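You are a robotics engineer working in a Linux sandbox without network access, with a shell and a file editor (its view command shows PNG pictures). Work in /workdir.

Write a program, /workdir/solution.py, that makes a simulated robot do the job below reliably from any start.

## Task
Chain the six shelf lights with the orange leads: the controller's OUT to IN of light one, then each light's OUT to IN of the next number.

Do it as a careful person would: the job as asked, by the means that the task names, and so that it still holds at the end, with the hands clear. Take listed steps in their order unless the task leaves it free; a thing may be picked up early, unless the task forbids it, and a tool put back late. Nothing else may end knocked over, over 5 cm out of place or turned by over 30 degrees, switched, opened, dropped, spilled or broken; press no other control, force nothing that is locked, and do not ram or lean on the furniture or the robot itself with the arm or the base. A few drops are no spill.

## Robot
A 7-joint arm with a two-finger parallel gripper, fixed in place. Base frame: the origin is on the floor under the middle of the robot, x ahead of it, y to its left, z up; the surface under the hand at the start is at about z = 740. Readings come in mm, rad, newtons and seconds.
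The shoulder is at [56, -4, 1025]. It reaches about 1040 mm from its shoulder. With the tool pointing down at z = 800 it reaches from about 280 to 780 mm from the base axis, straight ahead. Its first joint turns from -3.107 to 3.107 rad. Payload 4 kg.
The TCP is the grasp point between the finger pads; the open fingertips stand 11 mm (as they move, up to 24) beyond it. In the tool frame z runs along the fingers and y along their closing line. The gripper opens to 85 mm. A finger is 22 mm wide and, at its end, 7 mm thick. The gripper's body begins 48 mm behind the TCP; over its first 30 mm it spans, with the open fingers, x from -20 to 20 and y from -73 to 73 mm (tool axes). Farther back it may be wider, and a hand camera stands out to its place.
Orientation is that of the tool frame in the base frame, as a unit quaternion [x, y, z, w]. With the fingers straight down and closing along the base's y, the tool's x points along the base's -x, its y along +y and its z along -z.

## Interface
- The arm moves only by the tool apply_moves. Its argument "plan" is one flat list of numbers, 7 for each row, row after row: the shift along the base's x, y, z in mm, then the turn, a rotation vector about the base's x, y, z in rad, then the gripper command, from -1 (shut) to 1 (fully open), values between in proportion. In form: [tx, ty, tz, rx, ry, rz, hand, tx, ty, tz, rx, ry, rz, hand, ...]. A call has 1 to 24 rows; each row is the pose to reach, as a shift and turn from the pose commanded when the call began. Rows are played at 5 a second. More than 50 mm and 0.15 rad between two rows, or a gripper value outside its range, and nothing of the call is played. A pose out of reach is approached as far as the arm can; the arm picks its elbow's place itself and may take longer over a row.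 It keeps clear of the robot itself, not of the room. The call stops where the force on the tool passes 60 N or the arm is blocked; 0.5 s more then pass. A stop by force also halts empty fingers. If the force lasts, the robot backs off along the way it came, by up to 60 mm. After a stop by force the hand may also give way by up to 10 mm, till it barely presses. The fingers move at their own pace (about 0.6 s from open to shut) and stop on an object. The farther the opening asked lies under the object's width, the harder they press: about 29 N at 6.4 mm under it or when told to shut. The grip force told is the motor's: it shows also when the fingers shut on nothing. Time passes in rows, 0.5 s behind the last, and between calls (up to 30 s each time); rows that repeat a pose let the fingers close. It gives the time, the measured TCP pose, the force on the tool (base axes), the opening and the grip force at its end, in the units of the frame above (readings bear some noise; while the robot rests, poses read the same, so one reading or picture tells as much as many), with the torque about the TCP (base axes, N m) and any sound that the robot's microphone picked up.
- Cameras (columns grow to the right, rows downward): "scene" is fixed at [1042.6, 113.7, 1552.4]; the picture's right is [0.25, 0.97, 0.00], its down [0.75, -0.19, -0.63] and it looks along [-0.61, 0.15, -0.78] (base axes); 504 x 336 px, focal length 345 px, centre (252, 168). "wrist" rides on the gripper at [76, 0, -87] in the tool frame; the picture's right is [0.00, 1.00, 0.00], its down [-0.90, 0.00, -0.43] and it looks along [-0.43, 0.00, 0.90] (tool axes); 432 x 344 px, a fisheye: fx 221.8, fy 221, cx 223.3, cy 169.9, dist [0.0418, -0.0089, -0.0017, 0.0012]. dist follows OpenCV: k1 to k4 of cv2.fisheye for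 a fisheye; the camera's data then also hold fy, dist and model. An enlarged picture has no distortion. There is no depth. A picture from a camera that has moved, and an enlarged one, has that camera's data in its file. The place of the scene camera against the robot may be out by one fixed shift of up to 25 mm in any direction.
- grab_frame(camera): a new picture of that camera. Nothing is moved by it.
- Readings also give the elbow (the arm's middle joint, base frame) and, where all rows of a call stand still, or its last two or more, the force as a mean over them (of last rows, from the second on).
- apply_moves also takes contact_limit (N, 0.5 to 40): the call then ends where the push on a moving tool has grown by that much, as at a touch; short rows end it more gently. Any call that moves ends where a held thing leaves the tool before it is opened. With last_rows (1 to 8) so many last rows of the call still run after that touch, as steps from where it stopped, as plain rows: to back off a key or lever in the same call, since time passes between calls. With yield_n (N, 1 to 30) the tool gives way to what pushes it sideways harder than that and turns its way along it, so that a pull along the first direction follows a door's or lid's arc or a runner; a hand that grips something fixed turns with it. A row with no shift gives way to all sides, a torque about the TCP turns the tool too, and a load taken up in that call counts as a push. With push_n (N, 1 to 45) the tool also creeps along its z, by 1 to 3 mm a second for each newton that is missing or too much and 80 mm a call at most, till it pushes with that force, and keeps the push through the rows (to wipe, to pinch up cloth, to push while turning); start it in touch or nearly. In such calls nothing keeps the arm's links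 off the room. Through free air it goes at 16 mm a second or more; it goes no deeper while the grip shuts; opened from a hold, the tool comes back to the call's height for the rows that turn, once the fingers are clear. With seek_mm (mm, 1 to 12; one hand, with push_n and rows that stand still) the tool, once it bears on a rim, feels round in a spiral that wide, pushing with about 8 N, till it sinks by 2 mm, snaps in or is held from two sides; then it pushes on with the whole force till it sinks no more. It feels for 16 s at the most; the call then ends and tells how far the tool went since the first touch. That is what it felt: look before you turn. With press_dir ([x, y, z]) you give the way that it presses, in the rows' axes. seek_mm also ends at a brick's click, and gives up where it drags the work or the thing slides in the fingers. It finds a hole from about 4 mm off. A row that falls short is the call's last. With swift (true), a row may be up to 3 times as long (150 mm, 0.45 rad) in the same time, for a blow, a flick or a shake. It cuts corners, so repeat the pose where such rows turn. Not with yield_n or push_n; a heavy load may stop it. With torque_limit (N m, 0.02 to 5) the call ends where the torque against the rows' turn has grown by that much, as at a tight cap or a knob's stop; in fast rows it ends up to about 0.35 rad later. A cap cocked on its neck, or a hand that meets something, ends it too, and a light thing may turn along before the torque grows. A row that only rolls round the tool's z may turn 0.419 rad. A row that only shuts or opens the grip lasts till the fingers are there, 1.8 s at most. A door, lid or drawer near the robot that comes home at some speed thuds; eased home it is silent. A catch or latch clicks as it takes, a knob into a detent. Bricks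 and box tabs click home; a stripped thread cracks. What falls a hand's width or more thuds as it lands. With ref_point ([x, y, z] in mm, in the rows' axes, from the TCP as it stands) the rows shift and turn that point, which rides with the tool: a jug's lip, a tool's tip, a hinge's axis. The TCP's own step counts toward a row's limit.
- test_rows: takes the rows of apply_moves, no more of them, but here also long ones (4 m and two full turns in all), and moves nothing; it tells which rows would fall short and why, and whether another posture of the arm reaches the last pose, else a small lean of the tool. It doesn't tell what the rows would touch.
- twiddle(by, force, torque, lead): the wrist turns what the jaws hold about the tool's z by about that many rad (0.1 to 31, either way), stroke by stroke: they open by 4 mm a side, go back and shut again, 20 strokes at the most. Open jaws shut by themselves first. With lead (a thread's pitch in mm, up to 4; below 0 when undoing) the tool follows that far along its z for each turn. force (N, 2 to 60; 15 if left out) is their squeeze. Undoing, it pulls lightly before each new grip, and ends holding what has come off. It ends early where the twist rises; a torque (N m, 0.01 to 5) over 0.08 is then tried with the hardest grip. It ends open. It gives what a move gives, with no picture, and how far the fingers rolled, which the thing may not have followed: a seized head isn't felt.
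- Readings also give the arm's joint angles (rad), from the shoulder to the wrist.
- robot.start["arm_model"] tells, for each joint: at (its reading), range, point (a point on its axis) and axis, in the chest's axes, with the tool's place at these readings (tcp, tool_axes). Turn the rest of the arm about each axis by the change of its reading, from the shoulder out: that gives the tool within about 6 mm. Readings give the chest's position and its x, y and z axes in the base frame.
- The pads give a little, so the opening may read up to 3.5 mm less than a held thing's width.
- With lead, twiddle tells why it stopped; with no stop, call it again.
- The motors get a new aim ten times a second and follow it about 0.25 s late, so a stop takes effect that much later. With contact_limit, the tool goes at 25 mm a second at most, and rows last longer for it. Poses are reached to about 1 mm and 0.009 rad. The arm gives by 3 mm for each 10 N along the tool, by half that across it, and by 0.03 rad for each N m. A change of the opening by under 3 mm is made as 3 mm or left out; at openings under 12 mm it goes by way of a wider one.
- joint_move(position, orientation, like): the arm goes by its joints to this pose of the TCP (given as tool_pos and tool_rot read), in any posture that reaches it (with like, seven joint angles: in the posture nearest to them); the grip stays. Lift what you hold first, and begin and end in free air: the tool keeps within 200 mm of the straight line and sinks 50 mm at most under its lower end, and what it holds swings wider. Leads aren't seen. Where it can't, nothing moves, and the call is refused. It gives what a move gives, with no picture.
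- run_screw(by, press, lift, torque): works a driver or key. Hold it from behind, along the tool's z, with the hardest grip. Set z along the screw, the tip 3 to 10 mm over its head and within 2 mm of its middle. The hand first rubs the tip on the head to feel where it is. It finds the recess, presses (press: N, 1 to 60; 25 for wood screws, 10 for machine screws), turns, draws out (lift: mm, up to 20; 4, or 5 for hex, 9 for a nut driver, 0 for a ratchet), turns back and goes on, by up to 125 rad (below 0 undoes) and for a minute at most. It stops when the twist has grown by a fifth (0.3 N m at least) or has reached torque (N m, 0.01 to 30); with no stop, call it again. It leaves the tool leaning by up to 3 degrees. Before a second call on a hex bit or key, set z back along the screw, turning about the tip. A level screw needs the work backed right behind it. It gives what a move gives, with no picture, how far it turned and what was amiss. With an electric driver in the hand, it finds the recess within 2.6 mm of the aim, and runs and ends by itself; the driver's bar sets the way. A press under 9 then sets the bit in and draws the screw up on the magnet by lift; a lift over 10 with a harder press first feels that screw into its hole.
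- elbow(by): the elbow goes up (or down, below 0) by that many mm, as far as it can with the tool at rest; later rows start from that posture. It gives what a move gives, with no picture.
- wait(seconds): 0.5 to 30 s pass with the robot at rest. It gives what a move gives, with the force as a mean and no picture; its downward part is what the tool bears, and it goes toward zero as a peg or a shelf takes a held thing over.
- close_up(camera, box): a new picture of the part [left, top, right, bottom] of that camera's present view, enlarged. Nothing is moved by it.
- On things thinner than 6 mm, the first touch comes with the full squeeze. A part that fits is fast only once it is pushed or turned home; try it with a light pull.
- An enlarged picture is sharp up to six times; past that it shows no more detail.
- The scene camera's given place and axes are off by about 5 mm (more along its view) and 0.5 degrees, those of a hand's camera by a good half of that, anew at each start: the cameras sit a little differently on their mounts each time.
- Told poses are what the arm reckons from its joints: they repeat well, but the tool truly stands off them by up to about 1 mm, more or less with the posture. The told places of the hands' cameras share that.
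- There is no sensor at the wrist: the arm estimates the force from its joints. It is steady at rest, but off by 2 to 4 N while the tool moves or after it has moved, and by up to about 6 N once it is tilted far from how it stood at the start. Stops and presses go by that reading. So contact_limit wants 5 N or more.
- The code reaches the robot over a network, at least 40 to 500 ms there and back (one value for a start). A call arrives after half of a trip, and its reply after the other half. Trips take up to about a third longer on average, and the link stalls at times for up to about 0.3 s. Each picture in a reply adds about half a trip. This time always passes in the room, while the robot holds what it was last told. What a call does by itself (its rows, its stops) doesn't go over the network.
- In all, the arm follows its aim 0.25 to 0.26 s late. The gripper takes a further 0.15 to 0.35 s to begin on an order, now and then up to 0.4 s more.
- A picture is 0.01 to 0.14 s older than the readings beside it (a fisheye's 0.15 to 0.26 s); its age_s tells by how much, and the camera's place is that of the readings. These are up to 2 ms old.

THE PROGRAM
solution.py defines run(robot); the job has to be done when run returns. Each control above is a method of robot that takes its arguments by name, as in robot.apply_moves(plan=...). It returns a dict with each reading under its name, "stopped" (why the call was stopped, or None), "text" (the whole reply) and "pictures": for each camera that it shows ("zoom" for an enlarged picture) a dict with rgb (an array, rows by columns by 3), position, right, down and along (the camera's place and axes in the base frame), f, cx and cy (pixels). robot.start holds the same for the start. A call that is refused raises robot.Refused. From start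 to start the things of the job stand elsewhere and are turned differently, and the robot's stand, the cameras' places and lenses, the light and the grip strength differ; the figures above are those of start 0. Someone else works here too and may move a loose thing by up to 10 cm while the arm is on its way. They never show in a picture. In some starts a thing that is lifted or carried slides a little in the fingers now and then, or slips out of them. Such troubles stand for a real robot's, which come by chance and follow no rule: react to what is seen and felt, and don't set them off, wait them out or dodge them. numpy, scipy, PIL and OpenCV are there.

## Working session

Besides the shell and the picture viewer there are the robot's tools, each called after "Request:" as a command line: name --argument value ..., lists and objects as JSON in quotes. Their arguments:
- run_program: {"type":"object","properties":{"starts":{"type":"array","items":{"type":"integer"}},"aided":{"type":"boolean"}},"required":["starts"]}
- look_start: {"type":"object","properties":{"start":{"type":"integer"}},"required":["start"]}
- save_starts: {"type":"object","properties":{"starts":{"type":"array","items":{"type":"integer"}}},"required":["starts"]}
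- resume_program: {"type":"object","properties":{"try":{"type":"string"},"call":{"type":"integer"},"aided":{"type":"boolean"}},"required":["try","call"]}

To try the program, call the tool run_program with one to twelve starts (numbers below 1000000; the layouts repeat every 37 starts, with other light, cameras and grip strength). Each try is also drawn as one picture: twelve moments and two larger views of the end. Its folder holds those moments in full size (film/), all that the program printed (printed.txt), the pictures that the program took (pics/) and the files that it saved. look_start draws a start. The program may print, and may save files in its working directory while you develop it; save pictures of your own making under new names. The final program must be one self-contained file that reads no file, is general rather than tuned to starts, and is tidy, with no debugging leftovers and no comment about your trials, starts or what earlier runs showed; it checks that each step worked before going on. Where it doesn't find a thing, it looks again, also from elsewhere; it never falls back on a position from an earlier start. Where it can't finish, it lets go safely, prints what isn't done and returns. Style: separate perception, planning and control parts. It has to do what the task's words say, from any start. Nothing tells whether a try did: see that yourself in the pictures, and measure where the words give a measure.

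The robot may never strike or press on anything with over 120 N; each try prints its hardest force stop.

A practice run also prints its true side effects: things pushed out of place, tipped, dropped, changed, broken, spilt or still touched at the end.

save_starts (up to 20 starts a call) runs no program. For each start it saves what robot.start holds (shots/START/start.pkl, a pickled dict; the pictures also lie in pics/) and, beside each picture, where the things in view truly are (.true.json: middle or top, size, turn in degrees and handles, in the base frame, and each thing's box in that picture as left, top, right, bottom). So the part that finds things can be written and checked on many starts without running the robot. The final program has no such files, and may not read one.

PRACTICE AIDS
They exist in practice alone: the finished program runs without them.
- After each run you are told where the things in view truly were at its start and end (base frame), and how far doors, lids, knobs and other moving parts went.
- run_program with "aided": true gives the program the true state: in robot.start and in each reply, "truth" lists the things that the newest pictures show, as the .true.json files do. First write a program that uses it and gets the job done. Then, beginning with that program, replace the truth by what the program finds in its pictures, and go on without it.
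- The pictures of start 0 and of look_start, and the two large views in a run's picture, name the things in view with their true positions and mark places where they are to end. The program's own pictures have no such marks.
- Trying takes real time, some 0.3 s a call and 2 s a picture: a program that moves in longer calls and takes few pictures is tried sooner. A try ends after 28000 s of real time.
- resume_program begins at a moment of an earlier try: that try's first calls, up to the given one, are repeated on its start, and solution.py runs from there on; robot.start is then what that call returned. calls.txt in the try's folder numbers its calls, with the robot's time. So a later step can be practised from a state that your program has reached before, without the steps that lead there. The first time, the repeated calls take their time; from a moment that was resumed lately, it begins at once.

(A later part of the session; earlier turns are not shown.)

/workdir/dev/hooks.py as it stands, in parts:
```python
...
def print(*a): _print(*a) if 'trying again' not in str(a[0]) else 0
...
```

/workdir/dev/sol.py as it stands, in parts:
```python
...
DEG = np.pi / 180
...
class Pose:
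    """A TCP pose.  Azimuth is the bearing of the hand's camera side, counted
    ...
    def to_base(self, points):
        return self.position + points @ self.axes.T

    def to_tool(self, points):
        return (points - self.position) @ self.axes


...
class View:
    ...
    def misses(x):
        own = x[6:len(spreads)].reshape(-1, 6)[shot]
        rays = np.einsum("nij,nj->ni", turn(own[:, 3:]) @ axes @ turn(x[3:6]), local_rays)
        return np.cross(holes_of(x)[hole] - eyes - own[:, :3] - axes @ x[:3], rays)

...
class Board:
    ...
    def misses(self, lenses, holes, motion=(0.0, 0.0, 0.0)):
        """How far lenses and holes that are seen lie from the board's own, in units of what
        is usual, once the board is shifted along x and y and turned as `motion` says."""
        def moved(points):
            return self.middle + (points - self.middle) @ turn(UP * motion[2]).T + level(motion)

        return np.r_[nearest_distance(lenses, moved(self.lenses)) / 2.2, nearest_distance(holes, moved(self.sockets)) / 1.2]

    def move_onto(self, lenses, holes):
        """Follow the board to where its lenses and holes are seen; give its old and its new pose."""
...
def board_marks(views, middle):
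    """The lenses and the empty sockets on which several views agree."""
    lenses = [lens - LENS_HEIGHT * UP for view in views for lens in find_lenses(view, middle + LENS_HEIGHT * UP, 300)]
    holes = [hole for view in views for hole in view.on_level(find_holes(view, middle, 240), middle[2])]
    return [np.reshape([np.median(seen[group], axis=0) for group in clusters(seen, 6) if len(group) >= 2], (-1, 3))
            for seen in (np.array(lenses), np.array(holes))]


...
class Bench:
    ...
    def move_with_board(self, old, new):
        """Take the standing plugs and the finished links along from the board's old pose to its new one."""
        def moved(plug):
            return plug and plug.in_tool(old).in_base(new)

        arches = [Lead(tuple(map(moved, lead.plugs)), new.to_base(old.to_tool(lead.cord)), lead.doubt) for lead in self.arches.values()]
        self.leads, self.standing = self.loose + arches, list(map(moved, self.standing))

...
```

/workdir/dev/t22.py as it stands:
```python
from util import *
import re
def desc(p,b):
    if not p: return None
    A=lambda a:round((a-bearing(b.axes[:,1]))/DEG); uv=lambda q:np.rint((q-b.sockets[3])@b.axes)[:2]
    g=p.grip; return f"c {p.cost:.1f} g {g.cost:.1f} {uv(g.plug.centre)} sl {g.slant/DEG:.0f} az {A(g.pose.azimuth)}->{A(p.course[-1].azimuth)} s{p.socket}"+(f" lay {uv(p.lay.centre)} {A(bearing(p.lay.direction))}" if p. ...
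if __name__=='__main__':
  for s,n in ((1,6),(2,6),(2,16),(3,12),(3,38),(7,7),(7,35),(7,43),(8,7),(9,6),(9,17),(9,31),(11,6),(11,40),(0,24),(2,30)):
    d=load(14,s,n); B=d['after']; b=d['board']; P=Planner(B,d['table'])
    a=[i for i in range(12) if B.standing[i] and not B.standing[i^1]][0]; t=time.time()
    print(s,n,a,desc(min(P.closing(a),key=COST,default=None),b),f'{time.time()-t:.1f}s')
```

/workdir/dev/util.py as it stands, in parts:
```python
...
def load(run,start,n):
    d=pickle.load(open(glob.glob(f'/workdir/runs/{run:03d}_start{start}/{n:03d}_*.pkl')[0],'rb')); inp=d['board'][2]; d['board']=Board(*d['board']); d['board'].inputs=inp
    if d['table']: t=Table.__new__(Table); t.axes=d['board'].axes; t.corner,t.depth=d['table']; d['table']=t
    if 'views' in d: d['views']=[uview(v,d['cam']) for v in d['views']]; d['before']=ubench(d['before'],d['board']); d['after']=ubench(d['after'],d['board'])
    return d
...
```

```bash
cd /workdir && cat > dev/t23b.py <<'E'
from t22 import *
d=load(14,8,46); b=d['board']; m=board_marks(d['views'],b.middle); print(b.misses(*m)); o,nw=b.move_onto(*m); print(nw.position-o.position,nw.azimuth/DEG,b.misses(*m)); d['after'].move_with_board(o,nw)
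M=Pose(b.middle+[70,-60,0],.3); o=Pose(b.middle,0); t=time.time(); o,nw=b.move_onto(*[M.to_base(o.to_tool(x)) for x in m]); print(nw.position-o.position,nw.azimuth,time.time()-t)
E
python3 dev/t23b.py 2>&1 | cut -c1-250 | tail
```

```text
[1.2 1.2 0.5 0.4 0.4 0.2 1.5 1.1 0.8 0.5 0.3 1.5]
[-1.3 -0.4  0. ] 0.5313253585294454 [0.  0.1 0.3 0.2 0.4 0.4 0.1 0.2 0.1 0.1 0.1 0.3]
[ 70. -60.   0.] 0.29999993779374584 0.4726595878601074
```

Request:
run_program --starts '[4,5,6,10,38,39,44,45,46,48]' --aided true

```text
start 4: the program ran to its end; ended at 1059 s after 498 calls; force stops 0; side effects: none; picture: runs/017_start4/film.png
truly, at the start (base frame, mm): orange lead middle [318.0, 492.0, 744.0]; orange plug middle [219.0, 387.0, 746.0], turned -43.0 degrees; orange plug middle [418.0, 597.0, 746.0], turned -43.0 degrees; orange lead middle [365.0, 201.0, 744.0]; orange plug middle [463.0, 94.0, 746.0], turned 42.0 degrees; orange plug middle [268.0, 308.0, 746.0], turned 42.0 degrees; orange lead middle [373.0, 259.0, 744.0]; orange plug middle [475.0, 156.0, 746.0], turned 45.0 degrees; orange plug middle [272.0, 362.0, 746.0], turned 45.0 degrees; orange lead middle [427.0, 249.0, 744.0]; orange plug middle [530.0, 147.0, 746.0], turned 45.0 degrees; orange plug middle [325.0, 351.0, 746.0], turned 45.0 degrees; orange lead middle [659.0, 134.0, 744.0]; orange plug middle [557.0, 31.0, 746.0], turned -45.0 degrees; orange plug middle [761.0, 236.0, 746.0], turned -45.0 degrees; orange lead middle [757.0, 163.0, 744.0]
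truly, at the end (base frame, mm): orange lead middle [473.0, 521.0, 862.0]; orange plug middle [427.0, 492.0, 788.0], turned 56.0 degrees; orange plug middle [489.0, 544.0, 788.0], turned -20.0 degrees; orange lead middle [498.0, 395.0, 831.0]; orange plug middle [570.0, 350.0, 788.0], turned 17.0 degrees; orange plug middle [414.0, 378.0, 788.0], turned -104.0 degrees; orange lead middle [416.0, 466.0, 844.0]; orange plug middle [363.0, 429.0, 789.0], turned -81.0 degrees; orange plug middle [478.0, 441.0, 788.0], turned -118.0 degrees; orange lead middle [459.0, 388.0, 837.0]; orange plug middle [519.0, 401.0, 788.0], turned 59.0 degrees; orange plug middle [455.0, 337.0, 788.0], turned -110.0 degrees; orange lead middle [568.0, 244.0, 857.0]; orange plug middle [598.0, 194.0, 788.0], turned 38.0 degrees; orange plug middle [506.0, 286.0, 788.0], turned 63.0 degrees; orange lead middle [592.0, 261.0, 859.0]
real 1528 sim 1046.6 [] ococococococ {'snap': 12} []

start 5: the program ran to its end; ended at 912 s after 503 calls; force stops 0; side effects: none; picture: runs/017_start5/film.png
truly, at the start (base frame, mm): orange lead middle [244.0, 545.0, 744.0]; orange plug middle [120.0, 471.0, 746.0], turned -59.0 degrees; orange plug middle [369.0, 619.0, 746.0], turned -59.0 degrees; orange lead middle [327.0, 253.0, 744.0]; orange plug middle [429.0, 151.0, 746.0], turned 45.0 degrees; orange plug middle [225.0, 355.0, 746.0], turned 45.0 degrees; orange lead middle [354.0, 275.0, 744.0]; orange plug middle [458.0, 174.0, 746.0], turned 46.0 degrees; orange plug middle [251.0, 376.0, 746.0], turned 46.0 degrees; orange lead middle [378.0, 310.0, 744.0]; orange plug middle [481.0, 207.0, 746.0], turned 45.0 degrees; orange plug middle [276.0, 412.0, 746.0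], turned 45.0 degrees; orange lead middle [606.0, 165.0, 744.0]; orange plug middle [495.0, 72.0, 746.0], turned -50.0 degrees; orange plug middle [718.0, 258.0, 746.0], turned -50.0 degrees; orange lead middle [762.0, 228.0, 744.0]
truly, at the end (base frame, mm): orange lead middle [471.0, 553.0, 828.0]; orange plug middle [408.0, 529.0, 788.0], turned 60.0 degrees; orange plug middle [471.0, 579.0, 788.0], turned 73.0 degrees; orange lead middle [436.0, 425.0, 830.0]; orange plug middle [499.0, 436.0, 788.0], turned 51.0 degrees; orange plug middle [434.0, 373.0, 788.0], turned -116.0 degrees; orange lead middle [473.0, 395.0, 823.0]; orange plug middle [549.0, 384.0, 788.0], turned 45.0 degrees; orange plug middle [394.0, 415.0, 788.0], turned -98.0 degrees; orange lead middle [400.0, 506.0, 837.0]; orange plug middle [344.0, 466.0, 788.0], turned -77.0 degrees; orange plug middle [459.0, 477.0, 788.0], turned -125.0 degrees; orange lead middle [542.0, 275.0, 858.0]; orange plug middle [484.0, 322.0, 788.0], turned -161.0 degrees; orange plug middle [575.0, 228.0, 788.0], turned -138.0 degrees; orange lead middle [574.0, 294.0, 859.0]
real 1374 sim 901.9 [] ococococococ {'snap': 12} []

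start 6: the program ran to its end; ended at 971 s after 489 calls; force stops 0; side effects: none; picture: runs/017_start6/film.png
truly, at the start (base frame, mm): orange lead middle [327.0, 523.0, 744.0]; orange plug middle [214.0, 432.0, 746.0], turned -51.0 degrees; orange plug middle [439.0, 614.0, 746.0], turned -51.0 degrees; orange lead middle [354.0, 302.0, 744.0]; orange plug middle [463.0, 207.0, 746.0], turned 50.0 degrees; orange plug middle [246.0, 399.0, 746.0], turned 48.0 degrees; orange lead middle [425.0, 219.0, 744.0]; orange plug middle [540.0, 131.0, 746.0], turned 55.0 degrees; orange plug middle [315.0, 313.0, 746.0], turned 50.0 degrees; orange lead middle [445.0, 303.0, 744.0]; orange plug middle [546.0, 199.0, 746.0], turned 44.0 degrees; orange plug middle [345.0, 407.0, 746.0], turned 44.0 degrees; orange lead middle [773.0, 290.0, 744.0]; orange plug middle [706.0, 162.0, 746.0], turned -28.0 degrees; orange plug middle [840.0, 418.0, 746.0], turned -28.0 degrees; orange lead middle [728.0, 161.0, 744.0]
truly, at the end (base frame, mm): orange lead middle [508.0, 558.0, 853.0]; orange plug middle [452.0, 532.0, 788.0], turned 45.0 degrees; orange plug middle [512.0, 586.0, 788.0], turned -8.0 degrees; orange lead middle [446.0, 509.0, 841.0]; orange plug middle [390.0, 467.0, 789.0], turned -82.0 degrees; orange plug middle [505.0, 483.0, 788.0], turned -140.0 degrees; orange lead middle [499.0, 438.0, 847.0]; orange plug middle [485.0, 378.0, 788.0], turned -23.0 degrees; orange plug middle [547.0, 444.0, 789.0], turned -131.0 degrees; orange lead middle [512.0, 384.0, 817.0]; orange plug middle [443.0, 417.0, 789.0], turned -163.0 degrees; orange plug middle [599.0, 394.0, 789.0], turned -148.0 degrees; orange lead middle [631.0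, 303.0, 855.0]; orange plug middle [580.0, 289.0, 788.0], turned -25.0 degrees; orange plug middle [641.0, 355.0, 788.0], turned 37.0 degrees; orange lead middle [601.0, 289.0, 855.0]
real 1435 sim 960.1 [] ococococococ {'snap': 12} []

start 10: the program ran to its end; ended at 860 s after 516 calls; force stops 0; side effects: none; picture: runs/017_start10/film.png
truly, at the start (base frame, mm): orange lead middle [283.0, 433.0, 744.0]; orange plug middle [164.0, 352.0, 746.0], turned -56.0 degrees; orange plug middle [403.0, 515.0, 746.0], turned -56.0 degrees; orange lead middle [445.0, 77.0, 744.0]; orange plug middle [538.0, -34.0, 746.0], turned 42.0 degrees; orange plug middle [361.0, 195.0, 746.0], turned 33.0 degrees; orange lead middle [386.0, 156.0, 744.0]; orange plug middle [495.0, 60.0, 746.0], turned 49.0 degrees; orange plug middle [278.0, 252.0, 746.0], turned 49.0 degrees; orange lead middle [405.0, 187.0, 744.0]; orange plug middle [511.0, 88.0, 746.0], turned 47.0 degrees; orange plug middle [299.0, 286.0, 746.0], turned 47.0 degrees; orange lead middle [709.0, 43.0, 744.0]; orange plug middle [630.0, -77.0, 746.0], turned -38.0 degrees; orange plug middle [763.0, 176.0, 746.0], turned -15.0 degrees; orange lead middle [712.0, 110.0, 743.0]
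truly, at the end (base frame, mm): orange lead middle [441.0, 485.0, 851.0]; orange plug middle [428.0, 431.0, 789.0], turned -15.0 degrees; orange plug middle [487.0, 487.0, 788.0], turned -126.0 degrees; orange lead middle [508.0, 296.0, 861.0]; orange plug middle [467.0, 278.0, 788.0], turned -20.0 degrees; orange plug middle [526.0, 346.0, 788.0], turned 18.0 degrees; orange lead middle [496.0, 303.0, 831.0]; orange plug middle [580.0, 298.0, 788.0], turned 38.0 degrees; orange plug middle [423.0, 316.0, 788.0], turned -95.0 degrees; orange lead middle [420.0, 387.0, 859.0]; orange plug middle [368.0, 364.0, 788.0], turned -76.0 degrees; orange plug middle [483.0, 384.0, 788.0], turned -108.0 degrees; orange lead middle [559.0, 159.0, 836.0]; orange plug middle [619.0, 145.0, 788.0], turned -171.0 degrees; orange plug middle [521.0, 231.0, 788.0], turned 140.0 degrees; orange lead middle [616.0, 205.0, 852.0]
real 1347 sim 850.9 [] ococococococ {'snap': 12} ['board']

start 38: the program ran to its end; ended at 975 s after 589 calls; force stops 0; side effects: none; picture: runs/017_start38/film.png
truly, at the start (base frame, mm): orange lead middle [327.0, 523.0, 744.0]; orange plug middle [219.0, 427.0, 746.0], turned -48.0 degrees; orange plug middle [434.0, 620.0, 746.0], turned -48.0 degrees; orange lead middle [410.0, 227.0, 744.0]; orange plug middle [514.0, 127.0, 746.0], turned 46.0 degrees; orange plug middle [307.0, 328.0, 746.0], turned 46.0 degrees; orange lead middle [441.0, 255.0, 744.0]; orange plug middle [549.0, 159.0, 746.0], turned 48.0 degrees; orange plug middle [333.0, 351.0, 746.0], turned 48.0 degrees; orange lead middle [462.0, 297.0, 744.0]; orange plug middle [565.0, 195.0, 746.0], turned 45.0 degrees; orange plug middle [360.0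, 399.0, 746.0], turned 45.0 degrees; orange lead middle [765.0, 251.0, 744.0]; orange plug middle [658.0, 153.0, 746.0], turned -47.0 degrees; orange plug middle [872.0, 349.0, 746.0], turned -47.0 degrees; orange lead middle [725.0, 185.0, 744.0]
truly, at the end (base frame, mm): orange lead middle [517.0, 552.0, 855.0]; orange plug middle [462.0, 527.0, 788.0], turned 43.0 degrees; orange plug middle [525.0, 579.0, 789.0], turned -9.0 degrees; orange lead middle [526.0, 391.0, 821.0]; orange plug middle [606.0, 385.0, 789.0], turned 19.0 degrees; orange plug middle [450.0, 413.0, 788.0], turned -102.0 degrees; orange lead middle [453.0, 491.0, 852.0]; orange plug middle [398.0, 464.0, 788.0], turned -160.0 degrees; orange plug middle [513.0, 477.0, 788.0], turned -140.0 degrees; orange lead middle [640.0, 330.0, 813.0]; orange plug middle [583.0, 281.0, 789.0], turned -145.0 degrees; orange plug middle [646.0, 345.0, 789.0], turned 126.0 degrees; orange lead middle [497.0, 427.0, 838.0]; orange plug middle [554.0, 436.0, 788.0], turned 37.0 degrees; orange plug middle [491.0, 372.0, 788.0], turned -121.0 degrees; orange lead middle [620.0, 284.0, 823.0]
real 1541 sim 965.0 [] ocococpococfoc {'snap': 12} ['board', 'board']

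start 39: the program ran to its end; ended at 1020 s after 482 calls; force stops 0; side effects: none; picture: runs/017_start39/film.png
truly, at the start (base frame, mm): orange lead middle [308.0, 550.0, 744.0]; orange plug middle [203.0, 451.0, 746.0], turned -47.0 degrees; orange plug middle [414.0, 649.0, 746.0], turned -47.0 degrees; orange lead middle [427.0, 231.0, 744.0]; orange plug middle [521.0, 121.0, 746.0], turned 41.0 degrees; orange plug middle [333.0, 342.0, 746.0], turned 41.0 degrees; orange lead middle [361.0, 329.0, 744.0]; orange plug middle [457.0, 221.0, 746.0], turned 42.0 degrees; orange plug middle [264.0, 437.0, 746.0], turned 42.0 degrees; orange lead middle [406.0, 337.0, 744.0]; orange plug middle [503.0, 229.0, 746.0], turned 42.0 degrees; orange plug middle [309.0, 444.0, 746.0], turned 42.0 degrees; orange lead middle [678.0, 232.0, 744.0]; orange plug middle [575.0, 131.0, 746.0], turned -46.0 degrees; orange plug middle [782.0, 333.0, 746.0], turned -46.0 degrees; orange lead middle [784.0, 232.0, 744.0]
truly, at the end (base frame, mm): orange lead middle [488.0, 584.0, 845.0]; orange plug middle [427.0, 563.0, 788.0], turned 47.0 degrees; orange plug middle [489.0, 614.0, 788.0], turned -5.0 degrees; orange lead middle [496.0, 445.0, 815.0]; orange plug middle [570.0, 420.0, 788.0], turned 33.0 degrees; orange plug middle [414.0, 448.0, 788.0], turned 22.0 degrees; orange lead middle [419.0, 541.0, 836.0]; orange plug middle [363.0, 499.0, 788.0], turned -77.0 degrees; orange plug middle [478.0, 512.0, 789.0], turned -137.0 degrees; orange lead middle [509.0, 413.0, 843.0]; orange plug middle [455.0, 407.0, 788.0], turned -140.0 degrees; orange plug middle [519.0, 471.0, 788.0], turned 63.0 degrees; orange lead middle [582.0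, 319.0, 839.0]; orange plug middle [506.0, 357.0, 788.0], turned -87.0 degrees; orange plug middle [598.0, 265.0, 788.0], turned 81.0 degrees; orange lead middle [597.0, 342.0, 853.0]
real 1579 sim 1007.4 [] ococococococ {'snap': 12} []

start 44: the program ran to its end; ended at 830 s after 499 calls; force stops 0; side effects: none; picture: runs/017_start44/film.png
truly, at the start (base frame, mm): orange lead middle [282.0, 573.0, 744.0]; orange plug middle [195.0, 458.0, 746.0], turned -37.0 degrees; orange plug middle [370.0, 688.0, 746.0], turned -37.0 degrees; orange lead middle [350.0, 287.0, 744.0]; orange plug middle [444.0, 177.0, 746.0], turned 40.0 degrees; orange plug middle [257.0, 398.0, 746.0], turned 40.0 degrees; orange lead middle [363.0, 335.0, 744.0]; orange plug middle [466.0, 233.0, 746.0], turned 45.0 degrees; orange plug middle [261.0, 438.0, 746.0], turned 45.0 degrees; orange lead middle [392.0, 366.0, 744.0]; orange plug middle [501.0, 271.0, 746.0], turned 49.0 degrees; orange plug middle [284.0, 462.0, 746.0], turned 49.0 degrees; orange lead middle [629.0, 281.0, 745.0]; orange plug middle [515.0, 191.0, 746.0], turned -50.0 degrees; orange plug middle [746.0, 365.0, 748.0], turned -55.0 degrees; orange lead middle [728.0, 358.0, 744.0]
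truly, at the end (base frame, mm): orange lead middle [472.0, 642.0, 823.0]; orange plug middle [409.0, 611.0, 789.0], turned 39.0 degrees; orange plug middle [471.0, 664.0, 789.0], turned -2.0 degrees; orange lead middle [438.0, 511.0, 824.0]; orange plug middle [503.0, 521.0, 788.0], turned 32.0 degrees; orange plug middle [440.0, 457.0, 789.0], turned -123.0 degrees; orange lead middle [467.0, 470.0, 834.0]; orange plug middle [555.0, 471.0, 789.0], turned 26.0 degrees; orange plug middle [399.0, 497.0, 788.0], turned -105.0 degrees; orange lead middle [398.0, 576.0, 853.0]; orange plug middle [346.0, 547.0, 788.0], turned -85.0 degrees; orange plug middle [461.0, 561.0, 788.0], turned -131.0 degrees; orange lead middle [588.0, 377.0, 852.0]; orange plug middle [534.0, 366.0, 788.0], turned -76.0 degrees; orange plug middle [596.0, 431.0, 788.0], turned 45.0 degrees; orange lead middle [548.0, 381.0, 851.0]
real 1399 sim 820.7 [] ococococococ {'snap': 12} []

start 45: the program ran to its end; ended at 1077 s after 594 calls; force stops 0; side effects: none; picture: runs/017_start45/film.png
truly, at the start (base frame, mm): orange lead middle [362.0, 486.0, 744.0]; orange plug middle [264.0, 379.0, 746.0], turned -43.0 degrees; orange plug middle [460.0, 592.0, 746.0], turned -43.0 degrees; orange lead middle [492.0, 166.0, 744.0]; orange plug middle [586.0, 56.0, 746.0], turned 40.0 degrees; orange plug middle [399.0, 276.0, 746.0], turned 40.0 degrees; orange lead middle [442.0, 228.0, 744.0]; orange plug middle [548.0, 130.0, 746.0], turned 47.0 degrees; orange plug middle [337.0, 327.0, 746.0], turned 46.0 degrees; orange lead middle [518.0, 214.0, 744.0]; orange plug middle [619.0, 111.0, 746.0], turned 45.0 degrees; orange plug middle [416.0, 317.0,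 746.0], turned 45.0 degrees; orange lead middle [779.0, 220.0, 744.0]; orange plug middle [678.0, 117.0, 746.0], turned -44.0 degrees; orange plug middle [880.0, 324.0, 746.0], turned -44.0 degrees; orange lead middle [870.0, 167.0, 744.0]
truly, at the end (base frame, mm): orange lead middle [523.0, 564.0, 831.0]; orange plug middle [495.0, 504.0, 788.0], turned -153.0 degrees; orange plug middle [555.0, 558.0, 788.0], turned -162.0 degrees; orange lead middle [660.0, 270.0, 832.0]; orange plug middle [585.0, 302.0, 788.0], turned -155.0 degrees; orange plug middle [682.0, 215.0, 788.0], turned -167.0 degrees; orange lead middle [537.0, 410.0, 834.0]; orange plug middle [592.0, 417.0, 789.0], turned -3.0 degrees; orange plug middle [532.0, 350.0, 788.0], turned -114.0 degrees; orange lead middle [498.0, 442.0, 860.0]; orange plug middle [549.0, 456.0, 788.0], turned 39.0 degrees; orange plug middle [435.0, 437.0, 788.0], turned 33.0 degrees; orange lead middle [567.0, 407.0, 833.0]; orange plug middle [645.0, 369.0, 788.0], turned 16.0 degrees; orange plug middle [489.0, 389.0, 788.0], turned -122.0 degrees; orange lead middle [690.0, 277.0, 839.0]
real 1559 sim 1065.8 [] orrcococococfoc {'snap': 12} []

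start 46: the program ran to its end; ended at 1015 s after 499 calls; force stops 0; side effects: none; picture: runs/017_start46/film.png
truly, at the start (base frame, mm): orange lead middle [349.0, 493.0, 744.0]; orange plug middle [242.0, 395.0, 746.0], turned -48.0 degrees; orange plug middle [457.0, 590.0, 746.0], turned -48.0 degrees; orange lead middle [484.0, 143.0, 744.0]; orange plug middle [592.0, 47.0, 746.0], turned 48.0 degrees; orange plug middle [376.0, 239.0, 746.0], turned 48.0 degrees; orange lead middle [474.0, 213.0, 744.0]; orange plug middle [578.0, 113.0, 746.0], turned 46.0 degrees; orange plug middle [370.0, 314.0, 746.0], turned 46.0 degrees; orange lead middle [495.0, 255.0, 744.0]; orange plug middle [597.0, 152.0, 746.0], turned 45.0 degrees; orange plug middle [392.0, 357.0, 746.0], turned 45.0 degrees; orange lead middle [811.0, 190.0, 744.0]; orange plug middle [692.0, 109.0, 746.0], turned -55.0 degrees; orange plug middle [930.0, 273.0, 746.0], turned -53.0 degrees; orange lead middle [778.0, 130.0, 744.0]
truly, at the end (base frame, mm): orange lead middle [570.0, 516.0, 843.0]; orange plug middle [572.0, 546.0, 788.0], turned 167.0 degrees; orange plug middle [507.0, 497.0, 788.0], turned -141.0 degrees; orange lead middle [535.0, 397.0, 826.0]; orange plug middle [595.0, 401.0, 788.0], turned 32.0 degrees; orange plug middle [528.0, 340.0, 788.0], turned -127.0 degrees; orange lead middle [557.0, 354.0, 819.0]; orange plug middle [643.0, 348.0, 789.0], turned 25.0 degrees; orange plug middle [489.0, 383.0, 788.0], turned -107.0 degrees; orange lead middle [496.0, 462.0, 850.0]; orange plug middle [440.0, 437.0, 789.0], turned -165.0 degrees; orange plug middle [556.0, 444.0, 788.0], turned -144.0 degrees; orange lead middle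 [644.0, 249.0, 849.0]; orange plug middle [664.0, 191.0, 788.0], turned 24.0 degrees; orange plug middle [577.0, 288.0, 788.0], turned 25.0 degrees; orange lead middle [669.0, 251.0, 852.0]
real 1550 sim 1002.0 [] ococococococ {'snap': 12} []

start 48: the program ran to its end; ended at 1058 s after 540 calls; force stops 0; side effects: none; picture: runs/017_start48/film.png
truly, at the start (base frame, mm): orange lead middle [402.0, 510.0, 744.0]; orange plug middle [317.0, 393.0, 746.0], turned -36.0 degrees; orange plug middle [487.0, 627.0, 746.0], turned -36.0 degrees; orange lead middle [503.0, 211.0, 744.0]; orange plug middle [599.0, 103.0, 746.0], turned 41.0 degrees; orange plug middle [408.0, 320.0, 746.0], turned 41.0 degrees; orange lead middle [505.0, 265.0, 744.0]; orange plug middle [607.0, 162.0, 746.0], turned 45.0 degrees; orange plug middle [402.0, 367.0, 746.0], turned 45.0 degrees; orange lead middle [530.0, 290.0, 744.0]; orange plug middle [633.0, 188.0, 746.0], turned 45.0 degrees; orange plug middle [428.0, 392.0, 746.0], turned 45.0 degrees; orange lead middle [869.0, 226.0, 743.0]; orange plug middle [741.0, 157.0, 746.0], turned -60.0 degrees; orange plug middle [992.0, 301.0, 746.0], turned -54.0 degrees; orange lead middle [764.0, 158.0, 746.0]
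truly, at the end (base frame, mm): orange lead middle [584.0, 556.0, 837.0]; orange plug middle [520.0, 532.0, 788.0], turned 29.0 degrees; orange plug middle [583.0, 582.0, 788.0], turned -12.0 degrees; orange lead middle [572.0, 396.0, 836.0]; orange plug middle [662.0, 388.0, 788.0], turned 17.0 degrees; orange plug middle [507.0, 417.0, 788.0], turned -117.0 degrees; orange lead middle [515.0, 501.0, 844.0]; orange plug middle [456.0, 469.0, 788.0], turned -165.0 degrees; orange plug middle [571.0, 480.0, 788.0], turned -155.0 degrees; orange lead middle [652.0, 340.0, 846.0]; orange plug middle [703.0, 347.0, 788.0], turned 11.0 degrees; orange plug middle [639.0, 283.0, 789.0], turned -147.0 degrees; orange lead middle [676.0, 286.0, 828.0]; orange plug middle [598.0, 325.0, 788.0], turned -107.0 degrees; orange plug middle [689.0, 232.0, 788.0], turned 87.0 degrees; orange lead middle [608.0, 393.0, 848.0]
real 1580 sim 1046.2 [] ocococfococfoc {'snap': 12} []
```

```bash
cd /workdir && mkdir -p bak/v017 && cp src/*.py bak/v017/ && cut -c1-210 runs/017_start38/log.txt | head -130
```

```text
[45] look 1 3 ............ (34,-126,6)-(320,-110,6):1 (318,-157,6)-(32,-161,6):1 (19,-74,6)-(305,-73,6):1 strays []
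[60] look 2 3 ............ (430,178,6)-(427,-110,6):1 (403,-35,6)-(416,254,6):2 (34,-126,6)-(320,-110,6):1 (318,-157,6)-(32,-161,6):1 (19,-74,6)-(305,-73,6):1 strays []
[74] look 3 3 ............ (-86,136,6)-(-101,-153,6):1 (430,178,6)-(427,-110,6):1 (403,-35,6)-(416,254,6):2 (34,-126,6)-(320,-110,6):1 (318,-157,6)-(32,-161,6):1 (19,-74,6)-(305,-73,6):1 strays []
[74] plan open 5.82 grip [-101 -153    6] pitch 0 c 0.84 slant -52 az -3 roll 0 -> 1 az 92 aside 0 spot ([-149, -58], 135)
[93]  aim 4 [ 0.  -0.2 -0. ] err [-0.9  0.1 -0.4] tilt 90/90
[115]  held 5 [ 1.7 -0.  25.7] -52 true (array([-0. , -0.8, 25.5]), 4) gap 12.2
[121]    apply_moves {'contact_limit': 24.0} [477.7, 514.0, 803.5] F [-0.3, -1.5, 4.3] gap 12.2 ['heard: snap', "stopped in row 19
[149] BOARD MOVED [-0.5  0.2  0. ] 0.07
[149] look 6 4 .x.......... 1-(-147,-30,7):6 (431,178,6)-(427,-111,6):1 (404,-35,6)-(416,254,6):2 (34,-126,6)-(320,-110,6):1 (319,-157,6)-(32,-161,6):1 (19,-74,6)-(306,-73,6):1 strays []
[149] plan close 7.38 grip [-147  -30    7] pitch 1 c 2.04 slant -68 az -6 roll 0 -> 0 az -54 aside 0 spot None
[160]  aim 7 [ 0.7  0.6 -0. ] err [0.6 1.  0.9] tilt 89/90
[176]  held 8 [-1.1 -0.  23.8] -68 true (array([-1.9,  0.1, 24.1]), 1) gap 12.2
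[182]    apply_moves {'contact_limit': 24.0} [502.5, 581.8, 798.8] F [-0.9, -0.7, 3.4] gap 12.2 ['heard: snap', "stopped in row 20
[197] look 9 4 xx.......... 1-0:7 (431,178,6)-(427,-111,6):1 (404,-35,6)-(416,254,6):2 (34,-126,6)-(320,-110,6):1 (319,-157,6)-(32,-161,6):1 (19,-74,6)-(306,-73,6):1 strays []
[197] plan open 4.13 grip [  34 -126    6] pitch 0 c 0.52 slant -42 az -87 roll 0 -> 2 az 85 aside 0 spot ([-100, -30], 125)
[216]  aim 10 [-0.2  0.4 -0. ] err [-0.4 -0.  -0.4] tilt 90/90
[240]  held 11 [ 3.4 -0.  25.3] -42 true (array([ 1.1,  0.1, 25.7]), 1) gap 12.2
[245]    apply_moves {'contact_limit': 24.0} [525.3, 463.0, 806.4] F [0.9, -1.9, 2.8] gap 12.2 ['heard: snap', "stopped in row 17
[260] look 12 4 xxx......... 2-(-78,-18,13):5 0-1:7 (431,178,6)-(427,-111,6):1 (404,-35,6)-(416,254,6):2 (319,-157,6)-(32,-161,6):1 (19,-74,6)-(306,-73,6):1 strays []
[260] plan close 0.65 grip [-78 -18  13] pitch 37 c 0.37 slant -42 az 13 roll 12 -> 3 az -27 aside 0 spot None
[271]  aim 13 [ 0.2 -0.  -0. ] err [-0.9  0.5 -1.1] tilt 53/55
[286]  held 14 [-1.6 -0.  20.2] -42 true (array([-0.3,  0.3, 19.2]), 3) gap 12.2
[291]    apply_moves {'contact_limit': 24.0} [386.0, 460.2, 803.1] F [-1.7, -0.5, 1.3] gap 12.2 ['heard: snap', "stopped in row 16
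[306] look 15 4 xxxx........ 3-2:7 0-1:7 (431,178,6)-(427,-111,6):1 (404,-35,6)-(416,254,6):2 (319,-157,6)-(32,-161,6):1 (19,-74,6)-(306,-73,6):1 strays []
[306] plan open 4.71 grip [  32 -161    6] pitch 0 c 0.49 slant 35 az 91 roll 0 -> 4 az -58 aside 0 spot ([-119, -88], 115)
[327]  aim 16 [-0.9  0.9  0. ] err [-1.1  0.5 -0.4] tilt 90/90
[349]  held 17 [-5.2 -0.  24.6] 35 true (array([-3.1,  0. , 24.6]), 5) gap 12.2
[353]    apply_moves {'contact_limit': 24.0} [467.5, 409.1, 815.3] F [-0.1, -0.6, 0.5] gap 12.2 ["stopped in row 11
[357]    apply_moves {'push_n': 18, 'seek_mm': 8} [466.4, 409.8, 805.7] F [2.4, -0.6, -1.0] gap 12.2 ['the tool went since the first touch: [1.1, -0.2, -7.5]', 'heard: snap', 'stopped in row 3: it sank and bear
[385] BOARD MOVED [0.1 0.  0. ] 0.04
[385] look 18 4 xxxxx....... (-113,-140,6)-4:6 0-1:7 2-3:7 (431,178,6)-(427,-111,6):1 (404,-35,6)-(416,254,6):2 (19,-74,6)-(306,-73,6):1 strays []
[385] plan close 3.0 grip [-113 -140    6] pitch 5 c 0.54 slant -42 az -55 roll 0 -> 5 az 74 aside 0 spot None
[397]  aim 19 [-1.5  0.6  0. ] err [-1.7  0.8 -1.2] tilt 85/87
[415]  held 20 [ 3.3 -0.  24.9] -42 true (array([ 6.5, -0.4, 19.9]), 6) gap 12.2
[421]    apply_moves {'contact_limit': 24.0} [614.0, 370.3, 803.3] F [-0.7, -0.9, 2.2] gap 12.2 ["stopped in row 19
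[425]    apply_moves {'contact_limit': 38.0} [614.1, 370.1, 803.2] F [-0.8, -2.3, 4.3] gap 12.2 ["stopped in row 17
[440] look 21 4 xxxxxx...... (19,-74,6)-(306,-73,6):1 5-4:13 0-1:7 2-3:10 (431,178,6)-(427,-111,6):1 (404,-35,6)-(416,254,6):2 strays []
[440] plan press 0.09 grip [201  91  52] pitch 86 c 0.09 slant 35 az -117 roll 1 -> 5 az -117 aside [] spot None
[456]  aim 22 [-0.7  3.1  0. ] err [-1.4  4.7 -1.5] tilt 4/3
[462]  held 23 [ 1.4  0.  20.2] 35 true (array([ 5.3, -0.1, 16.5]), 4) gap 12.2
[465]    apply_moves {'contact_limit': 24.0} [606.3, 381.7, 805.1] F [-3.7, -4.2, 3.7] gap 12.2 ['heard: snap', "stopped in row 14
[471]    test: would fall short: row 2, 3, 4, 5, 6 (row 2: joint 4, 6 at its end (1 is at the shoulder); short by 4.0 mm and 0.052 rad; another posture of the arm reaches the last pose)
[476]    joint_move {} [495.0, 426.8, 1004.4] F [2.1, -1.6, 0.4] gap 20.9 None
[484] look 24 4 xxxxxx...... (306,-73,6)-(19,-74,6):1 0-1:7 2-3:10 4-5:13 (431,178,6)-(427,-111,6):1 (404,-35,6)-(416,254,6):2 strays []
[484] plan open 10.61 grip [416 254   6] pitch 0 c 0.49 slant 35 az 0 roll 0 -> 7 az -76 aside 0 spot ([-19, -148], 135)
[506]  aim 25 [ 0.2 -0.1 -0. ] err [-0.2  1.6 -0.4] tilt 90/90
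[533]  held 26 [-6.5 -0.  24.8] 35 true (array([-3.6,  0.7, 24.2]), 2) gap 12.2
[538]    apply_moves {'contact_limit': 24.0} [505.7, 363.4, 806.5] F [0.4, -0.9, 2.2] gap 12.2 ['heard: snap', "stopped in row 16
[554] look 27 4 xxxxxx.x.... (306,-73,6)-(19,-74,6):3 7-(-47,-139,6):7 0-1:7 2-3:10 4-5:13 (431,178,6)-(427,-111,6):1 strays []
[554] plan close 5.7 grip [ -47 -139    6] pitch -4 c 0.75 slant 50 az 140 roll 0 -> 6 az -100 aside 0 spot None
[568]  aim 28 [-0.4  0.2 -0. ] err [-1.4  0.5 -0.4] tilt 86/90
[591]  held 29 [-1.8 -0.  25.8] 50 true (array([ 0.1,  0.6, 25.8]), 4) gap 12.2
[596]    apply_moves {'contact_limit': 24.0} [566.8, 419.8, 808.5] F [2.9, 0.3, 0.5] gap 12.2 ["stopped in row 16
[600]    apply_moves {'contact_limit': 38.0} [566.5, 419.9, 804.3] F [1.2, -1.3, 4.6] gap 12.2 ['heard: snap', "stopped in row 19
[616] look 30 4 xxxxxxxx.... (19,-74,6)-(306,-73,6):1 7-6:10 0-1:7 2-3:10 4-5:13 (431,178,6)-(427,-111,6):1 strays []
[616] plan open 3.92 grip [431 178   6] pitch 2 c 0.49 slant 35 az 1 roll 0 -> 9 az 121 aside 0 spot ([421, 190], -25)
[633]  aim 31 [0.3 0.1 0. ] -
[655]  held 32 [-6.4 -0.  24.7] 35 true None gap 12.2
[661]    apply_moves {'contact_limit': 24.0} [615.6, 234.5, 803.9] F [1.0, -0.9, 1.6] gap 12.2 ['heard: snap', "stopped in row 18
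[679] look 33 4 xxxxxxxx.x.. (410,195,6)-9:29 0-1:7 2-3:10 4-5:13 6-7:10 (19,-74,6)-(306,-73,6):1 strays []
[679] plan close 1.68 grip [410 195   6] pitch 0 c 0.56 slant 30 az 6 roll 0 -> 8 az 109 aside 0 spot None
[689]  aim 34 [1.7 1.  0. ] -
[706]  held 35 [-7.  -0.  24.7] 30 true None gap 12.2
[710]    apply_moves {'contact_limit': 24.0} [523.9, 330.9, 815.2] F [-0.5, 0.2, 2.0] gap 12.2 ["stopped in row 12
[728]    apply_moves {'push_n': 18, 'seek_mm': 8} [525.4, 328.5, 809.5] F [4.2, 4.5, 6.1] gap 12.2 ['the tool went since the first touch: [-0.4, -0.9, -3.2]']
[733]    apply_moves {'contact_limit': 38.0} [526.5, 329.0, 802.8] F [-3.1, -0.4, 2.0] gap 12.2 ['heard: snap', "stopped in row 19
[750] look 36 4 xxxxxxxxxx.. (19,-74,6)-(307,-73,6):3 8-9:8 0-1:7 2-3:10 4-5:13 6-7:10 strays []
[750] plan fetch 1.37 grip [ 19 -74   6] pitch 0 c 1.18 slant 72 az 91 roll 0 -> None az 90 aside 10 spot ([16, -127], 90)
[772]  aim 37 [ 0.3  0.3 -0. ] err [-0.4 -0.4 -0.4] tilt 90/90
[814] look 38 4 xxxxxxxxxx.. (16,-128,6)-(303,-126,6):1 0-1:7 2-3:10 4-5:13 6-7:10 8-9:8 strays []
[814] plan open 5.76 grip [ 303 -126    6] pitch 0 c 0.52 slant -42 az 91 roll 0 -> 10 az -101 aside 0 spot ([432, -121], -125)
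[840]  aim 39 [-1.9  0.7 -0.1] err [-3.1  2.6 -0.5] tilt 90/90
[864]  held 40 [ 3.2 -0.  25.7] -42 true (array([ 2.2, -0.3, 26.9]), 1) gap 12.2
[869]    apply_moves {'contact_limit': 24.0} [571.2, 296.9, 807.6] F [-0.4, -0.7, 0.9] gap 12.2 ['heard: snap', "stopped in row 16
[885] look 41 4 xxxxxxxxxxx. 10-(426,-85,10):7 0-1:7 2-3:10 4-5:13 6-7:10 8-9:8 strays []
[885] plan close 6.91 grip [426 -85  10] pitch 24 c 1.05 slant -42 az -20 roll -14 -> 11 az -99 aside 0 spot None
[897]  aim 42 [-0.3 -1.9 -0. ] err [-0.6 -0.7 -0.8] tilt 66/66
[914]  held 43 [ 3.2 -0.  24.2] -42 true (array([ 2.2,  0.1, 22.6]), 2) gap 12.2
[920]    apply_moves {'contact_limit': 24.0} [635.3, 359.0, 804.1] F [0.4, -0.9, 3.7] gap 12.2 ['heard: snap', "stopped in row 19
[935] look 44 4 xxxxxxxxxxxx 10-11:23 0-1:7 2-3:10 4-5:13 6-7:10 8-9:12 strays []
[950] look 45 4 xxxxxxxxxxxx 0-1:7 2-3:7 4-5:13 6-7:10 8-9:12 10-11:23 strays []
[965] look 46 4 xxxxxxxxxxxx 0-1:7 2-3:7 4-5:13 6-7:9 8-9:14 10-11:21 strays []
```

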